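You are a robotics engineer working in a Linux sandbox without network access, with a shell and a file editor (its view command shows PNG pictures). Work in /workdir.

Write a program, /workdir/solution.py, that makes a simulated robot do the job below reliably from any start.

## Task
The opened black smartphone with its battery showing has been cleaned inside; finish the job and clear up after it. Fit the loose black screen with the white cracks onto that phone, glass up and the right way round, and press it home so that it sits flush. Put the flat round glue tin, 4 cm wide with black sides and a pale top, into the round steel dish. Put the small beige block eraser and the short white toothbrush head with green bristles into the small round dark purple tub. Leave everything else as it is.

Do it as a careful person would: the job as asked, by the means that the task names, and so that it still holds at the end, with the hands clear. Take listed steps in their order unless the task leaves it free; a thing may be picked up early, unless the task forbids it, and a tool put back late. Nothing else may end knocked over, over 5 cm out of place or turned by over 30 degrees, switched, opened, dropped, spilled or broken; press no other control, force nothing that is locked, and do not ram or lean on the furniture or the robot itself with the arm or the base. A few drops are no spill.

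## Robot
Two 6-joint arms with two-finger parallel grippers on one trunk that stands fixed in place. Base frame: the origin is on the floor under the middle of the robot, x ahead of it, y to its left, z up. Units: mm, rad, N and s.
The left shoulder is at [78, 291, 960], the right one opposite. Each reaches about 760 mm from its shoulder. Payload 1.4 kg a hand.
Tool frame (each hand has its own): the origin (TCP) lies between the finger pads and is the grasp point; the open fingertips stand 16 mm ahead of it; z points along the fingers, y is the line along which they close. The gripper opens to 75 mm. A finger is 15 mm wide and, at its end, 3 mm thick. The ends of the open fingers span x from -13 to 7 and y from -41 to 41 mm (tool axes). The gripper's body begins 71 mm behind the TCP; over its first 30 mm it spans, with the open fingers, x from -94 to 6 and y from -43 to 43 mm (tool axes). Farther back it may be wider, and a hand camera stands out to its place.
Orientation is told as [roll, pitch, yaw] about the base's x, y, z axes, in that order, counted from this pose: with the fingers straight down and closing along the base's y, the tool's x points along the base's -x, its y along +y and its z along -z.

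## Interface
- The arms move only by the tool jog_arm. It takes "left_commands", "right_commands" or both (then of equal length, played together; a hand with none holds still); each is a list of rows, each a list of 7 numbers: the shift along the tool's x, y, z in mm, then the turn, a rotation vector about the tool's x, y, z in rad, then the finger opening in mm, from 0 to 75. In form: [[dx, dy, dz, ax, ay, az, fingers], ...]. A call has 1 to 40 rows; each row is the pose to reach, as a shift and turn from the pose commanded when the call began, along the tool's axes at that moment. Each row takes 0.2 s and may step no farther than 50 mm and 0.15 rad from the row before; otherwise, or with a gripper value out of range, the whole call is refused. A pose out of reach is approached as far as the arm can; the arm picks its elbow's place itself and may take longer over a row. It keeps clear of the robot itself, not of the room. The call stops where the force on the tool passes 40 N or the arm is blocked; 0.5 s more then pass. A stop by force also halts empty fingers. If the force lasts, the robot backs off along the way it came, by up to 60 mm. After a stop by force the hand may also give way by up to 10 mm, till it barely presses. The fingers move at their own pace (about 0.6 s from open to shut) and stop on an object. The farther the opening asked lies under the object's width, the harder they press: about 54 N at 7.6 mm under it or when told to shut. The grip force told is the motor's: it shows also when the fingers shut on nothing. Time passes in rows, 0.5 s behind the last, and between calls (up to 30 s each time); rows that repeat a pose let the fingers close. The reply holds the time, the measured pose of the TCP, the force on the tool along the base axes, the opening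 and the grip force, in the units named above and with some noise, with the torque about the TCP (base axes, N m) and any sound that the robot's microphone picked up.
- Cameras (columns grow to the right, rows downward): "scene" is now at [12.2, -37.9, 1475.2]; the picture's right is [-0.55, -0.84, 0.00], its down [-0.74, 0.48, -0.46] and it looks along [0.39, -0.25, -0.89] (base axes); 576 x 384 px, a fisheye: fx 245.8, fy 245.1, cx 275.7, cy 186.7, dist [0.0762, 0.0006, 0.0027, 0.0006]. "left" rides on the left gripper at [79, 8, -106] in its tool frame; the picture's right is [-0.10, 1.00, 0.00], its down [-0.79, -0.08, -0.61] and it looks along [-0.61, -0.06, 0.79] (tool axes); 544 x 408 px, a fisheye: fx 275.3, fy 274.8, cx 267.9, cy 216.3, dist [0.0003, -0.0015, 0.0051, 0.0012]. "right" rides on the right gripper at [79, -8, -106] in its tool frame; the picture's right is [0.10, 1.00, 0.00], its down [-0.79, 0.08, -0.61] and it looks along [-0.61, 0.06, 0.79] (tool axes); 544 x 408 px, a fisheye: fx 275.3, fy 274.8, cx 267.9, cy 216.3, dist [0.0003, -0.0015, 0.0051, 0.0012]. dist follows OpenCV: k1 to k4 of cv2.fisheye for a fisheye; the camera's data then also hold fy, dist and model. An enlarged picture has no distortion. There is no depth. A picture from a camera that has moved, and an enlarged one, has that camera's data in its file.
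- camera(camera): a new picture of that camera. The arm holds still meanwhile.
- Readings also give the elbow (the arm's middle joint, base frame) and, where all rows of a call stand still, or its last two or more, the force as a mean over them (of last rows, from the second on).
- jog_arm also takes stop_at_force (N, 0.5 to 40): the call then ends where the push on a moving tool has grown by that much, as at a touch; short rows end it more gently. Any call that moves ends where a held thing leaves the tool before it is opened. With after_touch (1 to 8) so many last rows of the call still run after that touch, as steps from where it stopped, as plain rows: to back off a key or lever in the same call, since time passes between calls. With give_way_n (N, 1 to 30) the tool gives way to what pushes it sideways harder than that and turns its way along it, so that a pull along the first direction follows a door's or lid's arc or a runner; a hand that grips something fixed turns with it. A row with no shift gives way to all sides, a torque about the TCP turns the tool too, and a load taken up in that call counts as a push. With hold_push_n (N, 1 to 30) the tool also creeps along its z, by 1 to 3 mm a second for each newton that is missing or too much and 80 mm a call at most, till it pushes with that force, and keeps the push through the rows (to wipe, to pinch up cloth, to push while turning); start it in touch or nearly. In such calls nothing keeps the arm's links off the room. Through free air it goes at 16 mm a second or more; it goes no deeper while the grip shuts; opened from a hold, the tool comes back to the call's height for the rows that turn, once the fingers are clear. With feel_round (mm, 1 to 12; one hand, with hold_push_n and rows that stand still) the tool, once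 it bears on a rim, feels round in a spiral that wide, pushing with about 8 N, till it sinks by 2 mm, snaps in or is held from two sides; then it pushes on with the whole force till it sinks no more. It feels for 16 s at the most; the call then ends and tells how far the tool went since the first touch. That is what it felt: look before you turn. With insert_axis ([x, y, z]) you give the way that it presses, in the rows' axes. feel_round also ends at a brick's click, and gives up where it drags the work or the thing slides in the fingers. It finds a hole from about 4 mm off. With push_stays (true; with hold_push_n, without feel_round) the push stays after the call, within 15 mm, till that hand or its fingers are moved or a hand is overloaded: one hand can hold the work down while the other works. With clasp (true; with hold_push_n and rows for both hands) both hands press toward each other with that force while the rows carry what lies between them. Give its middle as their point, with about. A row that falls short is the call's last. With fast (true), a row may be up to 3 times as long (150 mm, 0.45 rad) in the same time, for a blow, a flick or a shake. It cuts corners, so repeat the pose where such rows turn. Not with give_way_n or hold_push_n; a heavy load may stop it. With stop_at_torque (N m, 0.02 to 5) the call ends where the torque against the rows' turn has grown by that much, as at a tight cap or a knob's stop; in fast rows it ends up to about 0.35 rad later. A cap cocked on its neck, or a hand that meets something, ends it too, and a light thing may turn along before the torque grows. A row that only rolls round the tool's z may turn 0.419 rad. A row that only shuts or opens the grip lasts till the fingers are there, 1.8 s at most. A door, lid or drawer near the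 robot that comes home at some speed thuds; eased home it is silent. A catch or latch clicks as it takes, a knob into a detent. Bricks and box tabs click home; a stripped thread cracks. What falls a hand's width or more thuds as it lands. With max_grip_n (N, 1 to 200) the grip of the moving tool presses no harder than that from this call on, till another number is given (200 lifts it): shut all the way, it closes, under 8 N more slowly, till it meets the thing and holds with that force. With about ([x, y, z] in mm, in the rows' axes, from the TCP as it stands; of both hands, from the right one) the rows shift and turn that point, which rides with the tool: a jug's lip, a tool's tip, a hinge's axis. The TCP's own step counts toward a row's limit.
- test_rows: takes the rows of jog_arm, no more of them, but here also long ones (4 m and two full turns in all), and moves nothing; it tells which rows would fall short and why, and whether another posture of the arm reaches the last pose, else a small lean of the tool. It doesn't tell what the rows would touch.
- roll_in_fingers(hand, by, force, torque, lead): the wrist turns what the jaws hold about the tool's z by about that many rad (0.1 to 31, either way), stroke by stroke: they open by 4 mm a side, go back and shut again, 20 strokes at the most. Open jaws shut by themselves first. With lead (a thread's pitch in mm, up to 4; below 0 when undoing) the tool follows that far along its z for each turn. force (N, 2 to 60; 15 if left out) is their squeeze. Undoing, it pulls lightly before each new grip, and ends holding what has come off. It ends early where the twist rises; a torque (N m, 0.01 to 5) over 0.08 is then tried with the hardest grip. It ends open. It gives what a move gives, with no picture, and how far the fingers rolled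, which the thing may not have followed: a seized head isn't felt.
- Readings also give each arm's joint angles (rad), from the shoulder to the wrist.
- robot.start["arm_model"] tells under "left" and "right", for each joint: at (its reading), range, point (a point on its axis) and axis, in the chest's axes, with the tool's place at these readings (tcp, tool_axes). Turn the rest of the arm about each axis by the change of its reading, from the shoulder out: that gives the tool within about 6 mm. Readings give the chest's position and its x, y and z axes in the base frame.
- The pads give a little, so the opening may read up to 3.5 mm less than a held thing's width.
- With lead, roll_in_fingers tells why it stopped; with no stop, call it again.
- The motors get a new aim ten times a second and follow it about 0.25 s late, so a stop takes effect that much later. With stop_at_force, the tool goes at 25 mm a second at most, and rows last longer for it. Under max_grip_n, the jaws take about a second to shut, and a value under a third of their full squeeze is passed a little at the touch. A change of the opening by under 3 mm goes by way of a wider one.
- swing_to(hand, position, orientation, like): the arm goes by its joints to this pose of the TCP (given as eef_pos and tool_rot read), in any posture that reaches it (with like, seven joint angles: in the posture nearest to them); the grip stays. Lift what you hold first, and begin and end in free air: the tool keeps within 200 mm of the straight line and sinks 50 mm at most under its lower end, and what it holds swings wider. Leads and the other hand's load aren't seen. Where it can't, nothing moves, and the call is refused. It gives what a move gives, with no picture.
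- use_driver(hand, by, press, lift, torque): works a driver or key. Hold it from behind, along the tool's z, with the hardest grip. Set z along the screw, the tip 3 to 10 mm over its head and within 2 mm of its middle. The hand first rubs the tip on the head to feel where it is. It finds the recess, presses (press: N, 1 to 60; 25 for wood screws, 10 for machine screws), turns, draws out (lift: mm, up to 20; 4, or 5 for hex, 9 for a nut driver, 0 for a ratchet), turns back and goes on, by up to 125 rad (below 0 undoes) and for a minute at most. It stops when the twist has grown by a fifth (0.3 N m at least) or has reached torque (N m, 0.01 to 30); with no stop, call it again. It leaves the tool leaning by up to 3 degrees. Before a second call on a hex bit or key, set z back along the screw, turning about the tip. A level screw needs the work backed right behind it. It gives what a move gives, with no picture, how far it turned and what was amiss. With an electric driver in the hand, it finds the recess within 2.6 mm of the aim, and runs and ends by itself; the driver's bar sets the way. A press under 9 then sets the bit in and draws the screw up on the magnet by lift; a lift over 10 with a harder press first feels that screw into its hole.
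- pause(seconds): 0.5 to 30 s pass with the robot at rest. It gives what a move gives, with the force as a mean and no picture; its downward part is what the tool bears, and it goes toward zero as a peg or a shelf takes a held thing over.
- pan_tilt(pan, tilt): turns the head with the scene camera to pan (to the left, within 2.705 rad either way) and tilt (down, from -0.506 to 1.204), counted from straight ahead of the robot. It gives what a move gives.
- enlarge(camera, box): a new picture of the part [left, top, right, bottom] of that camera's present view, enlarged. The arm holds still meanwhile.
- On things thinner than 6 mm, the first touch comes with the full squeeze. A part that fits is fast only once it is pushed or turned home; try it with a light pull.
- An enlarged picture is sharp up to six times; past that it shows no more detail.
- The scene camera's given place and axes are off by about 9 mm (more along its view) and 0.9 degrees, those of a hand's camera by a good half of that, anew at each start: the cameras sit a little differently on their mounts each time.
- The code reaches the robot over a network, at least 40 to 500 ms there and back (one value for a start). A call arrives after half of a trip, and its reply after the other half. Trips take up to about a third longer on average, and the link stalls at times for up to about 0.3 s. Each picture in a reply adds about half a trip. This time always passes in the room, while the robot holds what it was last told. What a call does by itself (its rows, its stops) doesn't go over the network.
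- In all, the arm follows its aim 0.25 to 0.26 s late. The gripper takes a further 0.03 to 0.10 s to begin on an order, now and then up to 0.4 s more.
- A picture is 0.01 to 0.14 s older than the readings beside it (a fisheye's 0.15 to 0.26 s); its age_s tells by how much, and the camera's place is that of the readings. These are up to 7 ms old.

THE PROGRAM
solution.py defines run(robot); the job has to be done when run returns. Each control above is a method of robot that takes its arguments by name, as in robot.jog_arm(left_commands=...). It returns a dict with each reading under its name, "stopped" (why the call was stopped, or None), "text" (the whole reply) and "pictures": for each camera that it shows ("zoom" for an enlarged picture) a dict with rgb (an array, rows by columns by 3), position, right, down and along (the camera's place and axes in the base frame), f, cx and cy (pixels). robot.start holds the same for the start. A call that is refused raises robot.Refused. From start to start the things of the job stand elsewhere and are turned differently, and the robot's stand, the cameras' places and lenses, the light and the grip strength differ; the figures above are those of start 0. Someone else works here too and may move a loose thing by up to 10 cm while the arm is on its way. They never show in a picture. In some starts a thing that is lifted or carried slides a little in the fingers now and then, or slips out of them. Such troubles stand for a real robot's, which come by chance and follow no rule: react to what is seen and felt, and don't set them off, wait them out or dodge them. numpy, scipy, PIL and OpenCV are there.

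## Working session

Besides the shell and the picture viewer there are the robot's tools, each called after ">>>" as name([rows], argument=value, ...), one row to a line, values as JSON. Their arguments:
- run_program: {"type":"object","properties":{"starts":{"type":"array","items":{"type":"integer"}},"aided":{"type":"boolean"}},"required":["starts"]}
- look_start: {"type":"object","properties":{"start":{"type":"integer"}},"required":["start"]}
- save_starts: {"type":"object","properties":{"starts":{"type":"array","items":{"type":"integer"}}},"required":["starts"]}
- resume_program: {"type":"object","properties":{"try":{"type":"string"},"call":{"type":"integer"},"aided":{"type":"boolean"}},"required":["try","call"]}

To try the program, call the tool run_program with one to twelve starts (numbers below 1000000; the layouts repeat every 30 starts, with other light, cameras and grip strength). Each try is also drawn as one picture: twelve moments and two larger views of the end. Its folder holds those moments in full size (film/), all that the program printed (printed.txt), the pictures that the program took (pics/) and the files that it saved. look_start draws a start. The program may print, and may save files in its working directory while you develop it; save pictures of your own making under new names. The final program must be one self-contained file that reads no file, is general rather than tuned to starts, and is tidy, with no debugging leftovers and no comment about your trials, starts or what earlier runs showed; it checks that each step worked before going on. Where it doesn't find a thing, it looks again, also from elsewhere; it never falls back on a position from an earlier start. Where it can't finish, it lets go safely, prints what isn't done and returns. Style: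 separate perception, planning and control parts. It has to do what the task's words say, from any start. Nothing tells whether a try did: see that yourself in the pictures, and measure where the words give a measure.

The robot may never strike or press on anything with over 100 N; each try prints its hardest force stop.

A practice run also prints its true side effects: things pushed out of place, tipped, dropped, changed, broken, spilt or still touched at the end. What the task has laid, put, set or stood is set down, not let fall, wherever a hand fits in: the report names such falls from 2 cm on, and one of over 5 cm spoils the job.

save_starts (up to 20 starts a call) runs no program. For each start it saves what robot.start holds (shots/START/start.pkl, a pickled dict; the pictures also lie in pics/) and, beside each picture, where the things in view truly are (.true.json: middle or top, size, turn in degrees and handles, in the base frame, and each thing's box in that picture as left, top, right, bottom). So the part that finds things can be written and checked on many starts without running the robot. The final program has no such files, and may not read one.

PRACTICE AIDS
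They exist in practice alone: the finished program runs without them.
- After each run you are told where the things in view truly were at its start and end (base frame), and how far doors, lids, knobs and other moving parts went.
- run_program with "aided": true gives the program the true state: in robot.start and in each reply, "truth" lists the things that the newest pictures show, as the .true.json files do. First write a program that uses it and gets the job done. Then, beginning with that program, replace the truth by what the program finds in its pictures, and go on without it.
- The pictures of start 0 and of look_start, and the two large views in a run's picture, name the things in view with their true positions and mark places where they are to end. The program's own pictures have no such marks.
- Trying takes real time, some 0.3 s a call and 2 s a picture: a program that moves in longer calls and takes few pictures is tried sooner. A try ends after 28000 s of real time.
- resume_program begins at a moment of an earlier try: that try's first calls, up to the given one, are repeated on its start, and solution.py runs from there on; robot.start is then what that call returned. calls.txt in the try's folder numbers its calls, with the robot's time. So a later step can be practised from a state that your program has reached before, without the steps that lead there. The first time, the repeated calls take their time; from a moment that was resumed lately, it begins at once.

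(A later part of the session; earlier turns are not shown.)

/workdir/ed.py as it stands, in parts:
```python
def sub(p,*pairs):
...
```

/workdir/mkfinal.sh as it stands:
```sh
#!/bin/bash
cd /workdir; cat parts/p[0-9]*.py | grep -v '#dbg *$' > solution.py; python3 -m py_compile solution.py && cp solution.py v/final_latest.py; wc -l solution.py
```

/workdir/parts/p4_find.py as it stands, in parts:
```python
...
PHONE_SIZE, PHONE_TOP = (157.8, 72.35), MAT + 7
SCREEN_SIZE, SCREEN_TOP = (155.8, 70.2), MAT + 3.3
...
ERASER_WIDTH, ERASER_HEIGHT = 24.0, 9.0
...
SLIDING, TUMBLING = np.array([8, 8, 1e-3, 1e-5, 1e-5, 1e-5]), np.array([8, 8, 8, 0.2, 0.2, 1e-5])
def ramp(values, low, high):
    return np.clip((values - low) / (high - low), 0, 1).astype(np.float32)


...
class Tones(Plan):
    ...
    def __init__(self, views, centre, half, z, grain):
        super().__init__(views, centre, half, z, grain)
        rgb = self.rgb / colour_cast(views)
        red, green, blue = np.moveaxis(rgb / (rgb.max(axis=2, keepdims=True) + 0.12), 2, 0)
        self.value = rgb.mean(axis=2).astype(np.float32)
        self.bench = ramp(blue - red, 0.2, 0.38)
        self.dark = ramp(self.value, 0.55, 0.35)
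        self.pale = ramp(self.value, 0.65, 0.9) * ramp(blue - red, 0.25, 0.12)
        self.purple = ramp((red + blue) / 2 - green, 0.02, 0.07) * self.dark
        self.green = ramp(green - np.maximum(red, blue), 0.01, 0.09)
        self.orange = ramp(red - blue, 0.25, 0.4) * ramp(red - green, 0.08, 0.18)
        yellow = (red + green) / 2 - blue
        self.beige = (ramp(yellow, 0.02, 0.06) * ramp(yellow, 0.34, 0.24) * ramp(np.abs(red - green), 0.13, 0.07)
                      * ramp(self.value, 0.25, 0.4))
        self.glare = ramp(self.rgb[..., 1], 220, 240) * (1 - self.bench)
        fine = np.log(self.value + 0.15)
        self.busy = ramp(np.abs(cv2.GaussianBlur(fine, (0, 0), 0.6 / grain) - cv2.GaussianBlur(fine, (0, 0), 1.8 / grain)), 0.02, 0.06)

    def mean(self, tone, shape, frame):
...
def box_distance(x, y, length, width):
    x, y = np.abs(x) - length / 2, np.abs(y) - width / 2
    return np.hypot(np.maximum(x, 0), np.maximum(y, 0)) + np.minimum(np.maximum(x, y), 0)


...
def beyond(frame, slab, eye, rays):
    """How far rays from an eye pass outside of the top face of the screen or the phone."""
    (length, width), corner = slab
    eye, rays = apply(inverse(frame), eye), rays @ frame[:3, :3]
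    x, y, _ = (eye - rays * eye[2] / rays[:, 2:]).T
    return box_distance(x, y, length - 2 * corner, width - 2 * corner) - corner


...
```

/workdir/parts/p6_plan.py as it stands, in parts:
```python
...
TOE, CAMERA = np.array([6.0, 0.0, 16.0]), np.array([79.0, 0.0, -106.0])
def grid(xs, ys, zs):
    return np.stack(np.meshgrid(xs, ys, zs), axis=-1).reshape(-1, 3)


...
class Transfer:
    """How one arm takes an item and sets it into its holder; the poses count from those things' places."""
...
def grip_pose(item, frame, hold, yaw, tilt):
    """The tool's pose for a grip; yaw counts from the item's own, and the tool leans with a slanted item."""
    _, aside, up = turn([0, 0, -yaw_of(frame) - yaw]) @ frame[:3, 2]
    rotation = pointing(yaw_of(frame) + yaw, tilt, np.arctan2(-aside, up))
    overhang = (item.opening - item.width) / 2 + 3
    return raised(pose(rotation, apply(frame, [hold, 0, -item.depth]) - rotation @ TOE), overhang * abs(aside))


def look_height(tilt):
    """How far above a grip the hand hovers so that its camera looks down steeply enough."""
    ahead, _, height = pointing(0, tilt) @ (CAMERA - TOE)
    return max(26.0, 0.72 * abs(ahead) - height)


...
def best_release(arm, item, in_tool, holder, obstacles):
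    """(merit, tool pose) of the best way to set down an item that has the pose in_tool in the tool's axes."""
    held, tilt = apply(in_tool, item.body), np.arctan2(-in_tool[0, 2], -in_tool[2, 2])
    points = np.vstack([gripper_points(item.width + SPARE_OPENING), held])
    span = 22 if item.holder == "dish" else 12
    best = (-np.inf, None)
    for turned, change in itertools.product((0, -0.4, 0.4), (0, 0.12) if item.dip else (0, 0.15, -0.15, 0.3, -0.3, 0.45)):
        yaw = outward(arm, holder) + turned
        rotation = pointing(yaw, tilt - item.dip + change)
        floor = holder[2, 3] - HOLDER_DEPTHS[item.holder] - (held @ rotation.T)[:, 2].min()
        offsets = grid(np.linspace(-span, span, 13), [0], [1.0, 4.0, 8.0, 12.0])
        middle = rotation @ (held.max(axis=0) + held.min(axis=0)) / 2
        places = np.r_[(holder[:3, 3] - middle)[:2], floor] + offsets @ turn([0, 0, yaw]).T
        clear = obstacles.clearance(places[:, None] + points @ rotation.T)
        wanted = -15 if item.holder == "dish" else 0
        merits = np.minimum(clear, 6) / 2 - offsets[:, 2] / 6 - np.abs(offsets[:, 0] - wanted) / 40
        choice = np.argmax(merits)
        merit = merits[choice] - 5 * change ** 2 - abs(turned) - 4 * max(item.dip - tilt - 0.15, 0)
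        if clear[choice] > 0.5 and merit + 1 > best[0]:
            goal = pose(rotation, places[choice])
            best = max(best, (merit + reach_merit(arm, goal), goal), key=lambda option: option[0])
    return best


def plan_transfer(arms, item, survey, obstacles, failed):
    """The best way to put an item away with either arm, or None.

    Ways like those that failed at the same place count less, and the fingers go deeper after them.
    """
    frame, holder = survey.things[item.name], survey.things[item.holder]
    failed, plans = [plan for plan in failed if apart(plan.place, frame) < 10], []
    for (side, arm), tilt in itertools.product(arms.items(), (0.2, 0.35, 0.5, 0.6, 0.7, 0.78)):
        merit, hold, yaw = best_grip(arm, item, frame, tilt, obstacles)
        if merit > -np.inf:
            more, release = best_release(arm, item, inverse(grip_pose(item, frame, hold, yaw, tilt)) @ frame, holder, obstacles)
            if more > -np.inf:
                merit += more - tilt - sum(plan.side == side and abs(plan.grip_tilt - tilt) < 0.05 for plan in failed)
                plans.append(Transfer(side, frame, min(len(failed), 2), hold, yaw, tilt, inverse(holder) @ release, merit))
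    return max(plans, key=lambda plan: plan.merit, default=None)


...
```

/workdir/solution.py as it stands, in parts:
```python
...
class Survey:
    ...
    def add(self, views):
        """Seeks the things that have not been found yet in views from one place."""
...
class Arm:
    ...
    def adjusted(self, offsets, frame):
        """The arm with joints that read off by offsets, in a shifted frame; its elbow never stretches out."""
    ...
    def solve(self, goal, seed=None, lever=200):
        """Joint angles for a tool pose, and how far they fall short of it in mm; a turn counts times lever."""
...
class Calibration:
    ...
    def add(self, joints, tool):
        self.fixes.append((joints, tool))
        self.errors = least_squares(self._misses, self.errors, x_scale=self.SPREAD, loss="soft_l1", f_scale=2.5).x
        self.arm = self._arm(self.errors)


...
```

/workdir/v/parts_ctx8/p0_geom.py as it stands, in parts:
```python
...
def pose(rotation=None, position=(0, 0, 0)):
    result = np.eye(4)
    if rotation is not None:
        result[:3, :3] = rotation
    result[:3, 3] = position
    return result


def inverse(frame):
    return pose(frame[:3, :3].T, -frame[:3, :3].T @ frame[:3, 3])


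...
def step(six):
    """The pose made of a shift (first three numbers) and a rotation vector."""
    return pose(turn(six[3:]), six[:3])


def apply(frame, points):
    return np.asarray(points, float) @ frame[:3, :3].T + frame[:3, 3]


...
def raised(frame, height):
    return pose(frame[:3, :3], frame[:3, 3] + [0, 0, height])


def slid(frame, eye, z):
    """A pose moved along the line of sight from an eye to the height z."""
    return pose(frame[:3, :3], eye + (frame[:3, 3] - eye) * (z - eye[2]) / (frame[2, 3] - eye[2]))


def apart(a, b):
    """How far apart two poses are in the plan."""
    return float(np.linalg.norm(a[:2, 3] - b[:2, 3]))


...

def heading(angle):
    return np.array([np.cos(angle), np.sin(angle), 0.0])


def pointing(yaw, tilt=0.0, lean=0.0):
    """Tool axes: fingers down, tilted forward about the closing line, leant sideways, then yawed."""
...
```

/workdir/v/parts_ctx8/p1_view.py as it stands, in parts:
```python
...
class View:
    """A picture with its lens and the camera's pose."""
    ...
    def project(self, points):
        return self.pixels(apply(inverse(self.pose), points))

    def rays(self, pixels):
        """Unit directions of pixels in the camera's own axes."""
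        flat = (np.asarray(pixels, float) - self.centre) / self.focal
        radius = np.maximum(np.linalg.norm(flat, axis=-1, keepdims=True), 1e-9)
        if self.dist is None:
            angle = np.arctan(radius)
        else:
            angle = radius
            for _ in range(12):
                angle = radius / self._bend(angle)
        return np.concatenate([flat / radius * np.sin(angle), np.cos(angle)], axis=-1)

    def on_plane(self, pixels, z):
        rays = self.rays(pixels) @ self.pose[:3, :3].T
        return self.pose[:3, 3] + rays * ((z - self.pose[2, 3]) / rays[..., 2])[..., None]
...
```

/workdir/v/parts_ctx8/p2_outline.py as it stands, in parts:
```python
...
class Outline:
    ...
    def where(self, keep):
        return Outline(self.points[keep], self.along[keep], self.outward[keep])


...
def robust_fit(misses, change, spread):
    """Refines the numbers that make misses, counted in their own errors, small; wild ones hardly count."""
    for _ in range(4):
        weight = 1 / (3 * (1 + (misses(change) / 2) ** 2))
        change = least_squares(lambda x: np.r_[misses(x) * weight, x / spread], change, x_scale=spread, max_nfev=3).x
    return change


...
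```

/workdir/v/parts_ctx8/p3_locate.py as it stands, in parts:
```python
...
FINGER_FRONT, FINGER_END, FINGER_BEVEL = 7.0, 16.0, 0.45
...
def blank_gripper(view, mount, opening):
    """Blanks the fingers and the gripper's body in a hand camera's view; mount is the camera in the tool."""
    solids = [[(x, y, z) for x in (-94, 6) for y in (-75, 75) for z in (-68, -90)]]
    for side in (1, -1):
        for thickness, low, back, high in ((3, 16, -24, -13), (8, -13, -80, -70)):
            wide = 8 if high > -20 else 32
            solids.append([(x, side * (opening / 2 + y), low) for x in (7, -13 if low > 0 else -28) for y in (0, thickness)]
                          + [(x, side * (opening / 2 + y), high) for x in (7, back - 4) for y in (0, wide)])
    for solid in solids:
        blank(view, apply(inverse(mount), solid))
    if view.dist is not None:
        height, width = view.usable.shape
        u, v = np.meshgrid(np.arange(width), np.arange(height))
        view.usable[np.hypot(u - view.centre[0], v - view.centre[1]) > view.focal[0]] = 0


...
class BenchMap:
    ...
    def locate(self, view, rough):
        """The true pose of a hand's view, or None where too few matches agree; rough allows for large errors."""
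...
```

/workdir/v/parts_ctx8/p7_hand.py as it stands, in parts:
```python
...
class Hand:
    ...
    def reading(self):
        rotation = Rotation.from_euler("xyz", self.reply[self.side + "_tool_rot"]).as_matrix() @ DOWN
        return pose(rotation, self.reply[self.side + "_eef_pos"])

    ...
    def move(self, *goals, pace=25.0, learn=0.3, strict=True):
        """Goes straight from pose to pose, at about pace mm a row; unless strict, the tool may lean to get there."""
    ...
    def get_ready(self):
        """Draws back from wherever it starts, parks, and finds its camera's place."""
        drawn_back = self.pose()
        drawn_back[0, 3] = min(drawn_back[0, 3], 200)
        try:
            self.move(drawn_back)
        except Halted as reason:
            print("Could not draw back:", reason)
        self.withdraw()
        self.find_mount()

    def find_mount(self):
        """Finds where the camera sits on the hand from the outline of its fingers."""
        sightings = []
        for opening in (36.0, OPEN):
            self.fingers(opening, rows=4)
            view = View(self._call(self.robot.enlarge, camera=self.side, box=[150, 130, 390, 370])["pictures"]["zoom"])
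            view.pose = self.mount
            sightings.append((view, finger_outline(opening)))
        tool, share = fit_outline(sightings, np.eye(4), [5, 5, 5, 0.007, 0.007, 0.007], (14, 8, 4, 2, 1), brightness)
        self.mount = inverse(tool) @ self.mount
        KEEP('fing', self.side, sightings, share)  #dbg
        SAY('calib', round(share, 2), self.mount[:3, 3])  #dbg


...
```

```bash
cd /workdir && for s in 50 53 57 59; do echo == $s; grep -B5 -A3 HALTED runs/039_start$s/say.txt | grep -vE '^(locate|  cal)' | cut -c1-200; done
```

```text
== 50
SURVEY screen [449 -31 772  87] tin [649  38 774   0] eraser [374 102 772   0] brush [510 109 766 -42] tub [366  99 797   0] dish [645  47 812   0]
  scores eraser 0.59 eraser 0.76 tub 0.33 slab screen 0.84/1.00 tin 0.89 eraser 0.50 brush 0.84 tub 0.63 dish 0.47 tin 0.85 in_eraser 1.39 in_brush 0.00
PLAN brush ('left', 0, 0.5, 0)
HALTED the brush is not where it was
SURVEY screen [449 -31 772  87] tin [649  38 774   0] eraser [374 102 772   0] brush [444  85 766 -42] tub [366  99 797   0] dish [645  47 812   0]
  scores brush 0.10 fallen_brush 0.08 slab screen 0.84/1.00 tin 0.89 eraser 0.50 brush 0.83 tub 0.63 dish 0.46 tin 0.85 in_eraser 1.39 in_brush 0.00
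PLAN brush ('left', 0, 0.35, 0)
== 53
PLAN brush ('left', 0, 0.5, 0)
sight brush d [ 0.8 -2.   1.7] mis 1.0
close [-39.4 -25.2   0. ]
HALTED the brush has moved
SURVEY screen [419 -41 772  86] tin [620  41 774   0] eraser [354 100 772   0] brush [441  76 766 -32] tub [349 102 797   0] dish [616  36 812   0]
  scores brush 0.76 brush 0.58 slab screen 0.86/1.00 tin 0.86 eraser 0.50 brush 0.84 tub 0.65 dish 0.44 tin 0.82 in_eraser 1.42 in_brush 0.00
PLAN brush ('left', 0, 0.35, 0)
== 57
PLAN tin ('left', np.float64(0.63), 0.2, 0)
sight tin d [ 0.3 -0.5 -0. ] mis 0.7
close [ -8.4 -28.8   0. ]
HALTED the tin has moved
SURVEY screen [459  -3 772  87] tin [454 106 774   0] eraser [586 -14 772   0] brush [519 138 766 -42] tub [387 138 797   0] dish [656  78 812   0]
  scores tin 0.95 tin 0.87 slab screen 0.80/1.00 tin 0.71 eraser 0.72 brush 0.83 tub 0.63 dish 0.44 tin 0.04 fallen_tin 0.02 in_eraser 0.00 in_brush 0.00
PLAN tin ('right', np.float64(1.86), 0.78, 0)
== 59
  scores eraser 0.77 eraser 0.71 tub 0.41 slab screen 0.92/1.00 tin 0.93 eraser 0.58 brush 0.88 tub 0.69 dish 0.48 tin 0.90 in_eraser 1.35 in_brush 0.00
PLAN brush ('left', 0, 0.5, 0)
sight brush d [-42.3  -2.8  16. ] mis 42.3
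HALTED the brush has moved
SURVEY screen [406   6 772  87] tin [597  91 774   0] eraser [326 155 772   0] brush [428 135 766 -40] tub [335 148 797   0] dish [600  84 812   0]
  scores brush 0.85 slab screen 0.92/1.00 tin 0.93 eraser 0.58 brush 0.89 tub 0.69 dish 0.48 tin 0.91 in_eraser 1.35 in_brush 0.00
PLAN brush ('left', 0, 0.5, 0)
```

```bash
cd /workdir && python3 - <<'EOF'
from ed import sub
sub('parts/p7_hand.py',('            self.move(drawn_back)\n','            self.move(drawn_back, strict=False)\n'))
EOF
./mkfinal.sh; python3 -m pyflakes solution.py 2>&1 | head; python3 - <<'EOF'
import ast,re,collections
src=open('/workdir/solution.py').read();t=ast.parse(src)
defs=set()
for n in ast.walk(t):
    if isinstance(n,(ast.FunctionDef,ast.ClassDef)): defs.add(n.name)
    if isinstance(n,ast.Name) and isinstance(n.ctx,ast.Store): defs.add(n.id)
    if isinstance(n,ast.Attribute) and isinstance(n.ctx,ast.Store): defs.add(n.attr)
    if isinstance(n,ast.arg): defs.add(n.arg)
    if isinstance(n,ast.alias): defs.add(n.asname or n.name)
used=collections.Counter()
for n in ast.walk(t):
    if isinstance(n,ast.Name) and isinstance(n.ctx,ast.Load): used[n.id]+=1
    if isinstance(n,ast.Attribute) and isinstance(n.ctx,ast.Load): used[n.attr]+=1
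print('unused',sorted(d for d in defs if not used[d]))
for f in ast.walk(t):
    if isinstance(f,ast.FunctionDef):
        st={n.id for n in ast.walk(f) if isinstance(n,ast.Name) and isinstance(n.ctx,ast.Store)}|{a.arg for a in f.args.args}
        ld={n.id for n in ast.walk(f) if isinstance(n,ast.Name) and isinstance(n.ctx,ast.Load)}
        if st-ld-{'_','self','cls'}: print(f.name,st-ld-{'_'})
print([ (i+1,len(l)) for i,l in enumerate(src.split('\n')) if len(l)>125])
EOF
grep -nE "SAY|KEEP|TRACE|SURVEY|truth|open\(|pickle|dbg|trial|earlier" solution.py; grep -nE "^\s*#" solution.py | grep -v ====
```

```text
1889 solution.py
python3.13: No module named pyflakes
unused ['_', 'heading']
find_mount {'share'}
[(181, 126), (299, 129), (371, 126), (509, 135), (650, 133), (676, 126), (985, 131), (1143, 137), (1187, 128), (1683, 133)]
21:# Geometry
102:# Perception: cameras
197:# Perception: fitting known outlines to edges
316:# Perception: where a hand truly is
322:# Silhouette of a finger in the tool's axes: (x, z) along the back edge of its
323:# pad, and (thickness, z) along the outer edge of its front.
454:# Perception: finding the things of the job
779:# For each thing: its finder, its usual height and the least score; and the same for a thing that has fallen over.
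868:# Planning: the arm's reach
970:# Planning: grips, releases and ways that keep clear of things
1230:# Control: one hand
1240:# Pictures that make no sense can also end a step, by way of the fits.
1500:# Control: the job
1634:    # How far the screen's and the phone's poses may be off at a look.
```

```bash
cd /workdir && awk 'length>120{print FILENAME":"FNR": "$0}' parts/p[0-9]*.py | grep -v '#dbg'
```

```text
parts/p1_view.py:83:             span = np.median(np.linalg.norm(np.diff(pixels, axis=1), axis=2)[weight[:, 1:] > 0]) if weight[:, 1:].any() else 0
parts/p2_outline.py:68:     reach = max(2.0, reach * view.focal[0] / np.linalg.norm(apply(frame, outline.points) - view.pose[:3, 3], axis=1).mean())
parts/p2_outline.py:106:                 np.sum((view.project(apply(frame @ step(six), outline.points)) - edge.pixels) * edge.normals, axis=1)[edge.found]
parts/p3_locate.py:45:             solids.append([(x, side * (opening / 2 + y), low) for x in (7, -13 if low > 0 else -28) for y in (0, thickness)]
parts/p3_locate.py:59:     mean = cv2.GaussianBlur(root, (0, 0), 6 / plan.grain) / (cv2.GaussianBlur(seen, (0, 0), 6 / plan.grain) + 1e-4)[..., None]
parts/p3_locate.py:89:             score = cv2.matchTemplate(window, detail[v - half:v + half + 1, u - half:u + half + 1], cv2.TM_CCOEFF_NORMED)
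parts/p4_find.py:59:         self.busy = ramp(np.abs(cv2.GaussianBlur(fine, (0, 0), 0.6 / grain) - cv2.GaussianBlur(fine, (0, 0), 1.8 / grain)), 0.02, 0.06)
parts/p4_find.py:199:         change = robust_fit(lambda x: gaps(x, rays[found]).min(axis=0) * (scale / noise)[found], change, np.ravel(spreads))
parts/p4_find.py:201:     expected = np.vstack([apply(frame, outline.points) - eye for frame, outline in zip(moved(change), SLAB_OUTLINES) for _ in views])
parts/p4_find.py:211:     """The best level pose for the tin's lid, a pale disc in a thin dark ring; its score; and the edges of pale blobs."""
parts/p4_find.py:227:     return start @ step(robust_fit(lambda six: 2 * beyond(start @ step(six), slab, eye, points - eye), np.zeros(6), TUMBLING))
parts/p4_find.py:242:     return slid(frame, eye, lowest) if frame[2, 3] < lowest + 0.035 * np.linalg.norm(frame[:3, 3] - eye) else frame, score
parts/p4_find.py:335: FALLEN_FINDERS = {"tin": (find_underside, 0.2), "eraser": (find_eraser_on_edge, 0.5), "brush": (find_brush_by_neck, 0.75)}
parts/p6_plan.py:19:     parts = [grid([-94, -45, 6], [-43, 0, 43], [-71]), grid([66, 92], [-22, 0, 22], [-93, -119]), grid([25, 45], [-15, 15], [-95])]
parts/p6_plan.py:117:     Item("eraser", drum(ERASER_WIDTH + 3, ERASER_HEIGHT), width=ERASER_WIDTH, least=ERASER_HEIGHT, opening=33, depth=5.0,
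parts/p6_plan.py:177:         sight_lines = np.linspace(apply(raised(goal, look_height(tilt)), CAMERA), apply(frame, item.body[item.body[:, 2] >= 0]), 14)[:-2]
parts/p6_plan.py:193:     for turned, change in itertools.product((0, -0.4, 0.4), (0, 0.12) if item.dip else (0, 0.15, -0.15, 0.3, -0.3, 0.45)):
parts/p6_plan.py:221:             more, release = best_release(arm, item, inverse(grip_pose(item, frame, hold, yaw, tilt)) @ frame, holder, obstacles)
parts/p6_plan.py:224:                 plans.append(Transfer(side, frame, min(len(failed), 2), hold, yaw, tilt, inverse(holder) @ release, merit))
parts/p6_plan.py:251:     floor = np.where(box_distance(*apply(inverse(phone) @ flat, points).T[:2], *PHONE_SIZE) < 0, PHONE_TOP + 2, SCREEN_TOP)
parts/p7_hand.py:45:         return self.nominal.solve(self.reading(), np.array(self.reply[self.side + "_joint angles"])[self.nominal.used])[0]
parts/p7_hand.py:91:         """Runs along joint angles, leading each joint by its slack in the way that it turns, and lets them come to rest."""
parts/p8_job.py:204:         self.screen, self.phone = (new if share > 0.4 else old for old, new, share in zip((self.screen, self.phone), frames, shares))
```

```bash
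cd /workdir && cp -r parts v/parts_run039 && cat > e.py <<'EOF'
from ed import sub
sub('parts/p0_geom.py',('''def heading(angle):
    return np.array([np.cos(angle), np.sin(angle), 0.0])


''',''))
sub('parts/p1_view.py',('''            span = np.median(np.linalg.norm(np.diff(pixels, axis=1), axis=2)[weight[:, 1:] > 0]) if weight[:, 1:].any() else 0
''','''            spans = np.linalg.norm(np.diff(pixels, axis=1), axis=2)[weight[:, 1:] > 0]
            span = np.median(spans) if len(spans) else 0
'''))
sub('parts/p2_outline.py',
('''    reach = max(2.0, reach * view.focal[0] / np.linalg.norm(apply(frame, outline.points) - view.pose[:3, 3], axis=1).mean())
''','''    away = np.linalg.norm(apply(frame, outline.points) - view.pose[:3, 3], axis=1).mean()
    reach = max(2.0, reach * view.focal[0] / away)
'''),
('''            return np.concatenate([
                np.sum((view.project(apply(frame @ step(six), outline.points)) - edge.pixels) * edge.normals, axis=1)[edge.found]
                for (view, outline), edge in zip(sightings, edges)])
''','''            spots = [view.project(apply(frame @ step(six), outline.points)) for view, outline in sightings]
            return np.concatenate([np.sum((spot - edge.pixels) * edge.normals, axis=1)[edge.found]
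                                   for spot, edge in zip(spots, edges)])
'''))
sub('parts/p3_locate.py',
('''        for thickness, low, back, high in ((3, 16, -24, -13), (8, -13, -80, -70)):
            wide = 8 if high > -20 else 32
            solids.append([(x, side * (opening / 2 + y), low) for x in (7, -13 if low > 0 else -28) for y in (0, thickness)]
                          + [(x, side * (opening / 2 + y), high) for x in (7, back - 4) for y in (0, wide)])
''','''        sections = [[(x, side * (opening / 2 + y), z) for x in (FINGER_FRONT, back) for y in (0, thickness)]
                    for z, back, thickness in ((16, -13, 3), (-13, -28, 8), (-70, -84, 32))]
        solids += [low + high for low, high in zip(sections, sections[1:])]
'''),
('''    mean = cv2.GaussianBlur(root, (0, 0), 6 / plan.grain) / (cv2.GaussianBlur(seen, (0, 0), 6 / plan.grain) + 1e-4)[..., None]
''','''    blur = 6 / plan.grain
    mean = cv2.GaussianBlur(root, (0, 0), blur) / (cv2.GaussianBlur(seen, (0, 0), blur) + 1e-4)[..., None]
'''),
('''            score = cv2.matchTemplate(window, detail[v - half:v + half + 1, u - half:u + half + 1], cv2.TM_CCOEFF_NORMED)
''','''            template = detail[v - half:v + half + 1, u - half:u + half + 1]
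            score = cv2.matchTemplate(window, template, cv2.TM_CCOEFF_NORMED)
'''))
sub('parts/p4_find.py',
('''        fine = np.log(self.value + 0.15)
        self.busy = ramp(np.abs(cv2.GaussianBlur(fine, (0, 0), 0.6 / grain) - cv2.GaussianBlur(fine, (0, 0), 1.8 / grain)), 0.02, 0.06)
''','''        fine, coarse = (cv2.GaussianBlur(np.log(self.value + 0.15), (0, 0), blur / grain) for blur in (0.6, 1.8))
        self.busy = ramp(np.abs(fine - coarse), 0.02, 0.06)
'''),
('''        change = robust_fit(lambda x: gaps(x, rays[found]).min(axis=0) * (scale / noise)[found], change, np.ravel(spreads))
''','''        weight = (scale / noise)[found]
        change = robust_fit(lambda x: gaps(x, rays[found]).min(axis=0) * weight, change, np.ravel(spreads))
'''),
('''    expected = np.vstack([apply(frame, outline.points) - eye for frame, outline in zip(moved(change), SLAB_OUTLINES) for _ in views])
''','''    expected = np.vstack([apply(frame, outline.points) - eye
                          for frame, outline in zip(moved(change), SLAB_OUTLINES) for _ in views])
'''),
('''    """The best level pose for the tin's lid, a pale disc in a thin dark ring; its score; and the edges of pale blobs."""
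''','''    """The best level pose for the tin's lid, a pale disc in a dark ring; its score; and the edges of pale blobs."""
'''),
('''    return start @ step(robust_fit(lambda six: 2 * beyond(start @ step(six), slab, eye, points - eye), np.zeros(6), TUMBLING))
''','''    change = robust_fit(lambda six: 2 * beyond(start @ step(six), slab, eye, points - eye), np.zeros(6), TUMBLING)
    return start @ step(change)
'''),
('''    return slid(frame, eye, lowest) if frame[2, 3] < lowest + 0.035 * np.linalg.norm(frame[:3, 3] - eye) else frame, score
''','''    if frame[2, 3] < lowest + 0.035 * np.linalg.norm(frame[:3, 3] - eye):
        frame = slid(frame, eye, lowest)
    return frame, score
'''),
('''FALLEN_FINDERS = {"tin": (find_underside, 0.2), "eraser": (find_eraser_on_edge, 0.5), "brush": (find_brush_by_neck, 0.75)}
''','''FALLEN_FINDERS = {"tin": (find_underside, 0.2), "eraser": (find_eraser_on_edge, 0.5),
                  "brush": (find_brush_by_neck, 0.75)}
'''))
sub('parts/p6_plan.py',
('''    parts = [grid([-94, -45, 6], [-43, 0, 43], [-71]), grid([66, 92], [-22, 0, 22], [-93, -119]), grid([25, 45], [-15, 15], [-95])]
''','''    parts = [grid([-94, -45, 6], [-43, 0, 43], [-71]), grid([66, 92], [-22, 0, 22], [-93, -119]),
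             grid([25, 45], [-15, 15], [-95])]
'''),
('''least=ERASER_HEIGHT, opening=33, depth=5.0,
         holds=(-3.5,),''','''least=ERASER_HEIGHT, opening=33,
         depth=5.0, holds=(-3.5,),'''),
('''        sight_lines = np.linspace(apply(raised(goal, look_height(tilt)), CAMERA), apply(frame, item.body[item.body[:, 2] >= 0]), 14)[:-2]
''','''        camera = apply(raised(goal, look_height(tilt)), CAMERA)
        sight_lines = np.linspace(camera, apply(frame, item.body[item.body[:, 2] >= 0]), 14)[:-2]
'''),
('''    best = (-np.inf, None)
    for turned, change in itertools.product((0, -0.4, 0.4), (0, 0.12) if item.dip else (0, 0.15, -0.15, 0.3, -0.3, 0.45)):
''','''    changes = (0, 0.12) if item.dip else (0, 0.15, -0.15, 0.3, -0.3, 0.45)
    best = (-np.inf, None)
    for turned, change in itertools.product((0, -0.4, 0.4), changes):
'''),
('''    failed, plans = [plan for plan in failed if apart(plan.place, frame) < 10], []
''','''    failed = [plan for plan in failed if apart(plan.place, frame) < 10]
    deeper, plans = min(len(failed), 2), []
'''),
('''            more, release = best_release(arm, item, inverse(grip_pose(item, frame, hold, yaw, tilt)) @ frame, holder, obstacles)
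''','''            in_tool = inverse(grip_pose(item, frame, hold, yaw, tilt)) @ frame
            more, release = best_release(arm, item, in_tool, holder, obstacles)
'''),
('Transfer(side, frame, min(len(failed), 2), hold','Transfer(side, frame, deeper, hold'),
('''    floor = np.where(box_distance(*apply(inverse(phone) @ flat, points).T[:2], *PHONE_SIZE) < 0, PHONE_TOP + 2, SCREEN_TOP)
''','''    on_phone = box_distance(*apply(inverse(phone) @ flat, points).T[:2], *PHONE_SIZE) < 0
    floor = np.where(on_phone, PHONE_TOP + 2, SCREEN_TOP)
'''))
sub('parts/p7_hand.py',
('''        return self.nominal.solve(self.reading(), np.array(self.reply[self.side + "_joint angles"])[self.nominal.used])[0]
''','''        rounded = np.array(self.reply[self.side + "_joint angles"])[self.nominal.used]
        return self.nominal.solve(self.reading(), rounded)[0]
'''),
('''        """Runs along joint angles, leading each joint by its slack in the way that it turns, and lets them come to rest."""
''','''        """Runs along joint angles, leading each joint by its slack in the way that it turns, and comes to rest."""
'''),
('''        self.mount = inverse(tool) @ self.mount
''','''        if share > 0.5:
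            self.mount = inverse(tool) @ self.mount
'''))
sub('parts/p8_job.py',
('''        self.screen, self.phone = (new if share > 0.4 else old for old, new, share in zip((self.screen, self.phone), frames, shares))
''','''        self.screen, self.phone = (new if share > 0.4 else old
                                   for old, new, share in zip((self.screen, self.phone), frames, shares))
'''))
EOF
python3 e.py && ./mkfinal.sh && awk 'length>120' solution.py; grep -h "^calib" runs/0[23]*/say.txt | awk '{print $2}' | sort | uniq -c | head -5
# equivalence of old and new perception/planning on logged data
cat > b.py <<'EOF'
import glob,pickle,numpy as np,sys
def load(d):
    g={'KEEP':lambda *a:None,'SAY':lambda *a:None,'SURVEY':lambda s:None}
    for f in sorted(glob.glob(d+'/p[0-9]*.py')): exec(compile(open(f).read(),f,'exec'),g)
    return g
def back(a,View):
    if isinstance(a,dict) and '_view' in a:
        v=View.__new__(View);v.__dict__.update(a['_view']);return v
    if isinstance(a,list): return [back(x,View) for x in a]
    return a
R=[]
for d in ('v/parts_run039','parts'):
    g=load(d);L=back(pickle.load(open('runs/039_start50/log.pkl','rb'))[0],g['View'])
    s=g['Survey']([k for k in L if k[0]=='tiles'][0][1]);out=[F for F in s.things.values()]
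    start=pickle.load(open('shots/20/start.pkl','rb'))
    arms={h:g['Arm'](start,h).adjusted(np.zeros(6),np.eye(4)) for h in('left','right')}
    for item in g['ITEMS']: out.append(g['plan_transfer'](arms,item,s,g['Obstacles'](s,item.name),[]).release)
    out.append(g['resting'](s.things['screen'],s.things['phone']))
    e=[k for k in L if k[0]=='sight'][0];v=e[2];v.usable=np.ones_like(v.usable);g['blank_gripper'](v,e[7],55);out.append(v.usable.astype(float));out.append(s.map.locate(v,False))
    e=[k for k in L if k[0]=='see'][2];out+=list(g['fit_pair'](e[1],e[3],e[7],e[8])[0])
    R.append(out)
print([float(np.abs(a-b).max()) for a,b in zip(*R)])
EOF
python3 b.py
```

```text
1903 solution.py
      2 0.86
      1 0.87
      3 0.88
      1 0.8853868194842407
      1 0.8863636363636364Traceback (most recent call last):
  File "/workdir/b.py", line 19, in <module>
    e=[k for k in L if k[0]=='sight'][0];v=e[2];v.usable=np.ones_like(v.usable);g['blank_gripper'](v,e[7],55);out.append(v.usable.astype(float));out.append(s.map.locate(v,False))
                                                                                                                                                            ~~~~~~~~~~~~^^^^^^^^^
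  File "v/parts_run039/p3_locate.py", line 138, in locate
    SAY('locate', agreeing, six(inverse(start) @ view.pose))  #dbg
                            ^^^
NameError: name 'six' is not defined
```

```bash
cd /workdir && sed -i "s/'SURVEY':lambda s:None}/'SURVEY':lambda s:None,'six':lambda T:0}/" b.py && python3 b.py
```

```text
[0.0, 0.0, 0.0, 0.0, 0.0, 0.0, 0.0, 0.0, 0.0, 0.0, 0.0, 0.0, 0.0, 0.0, 0.0]
```

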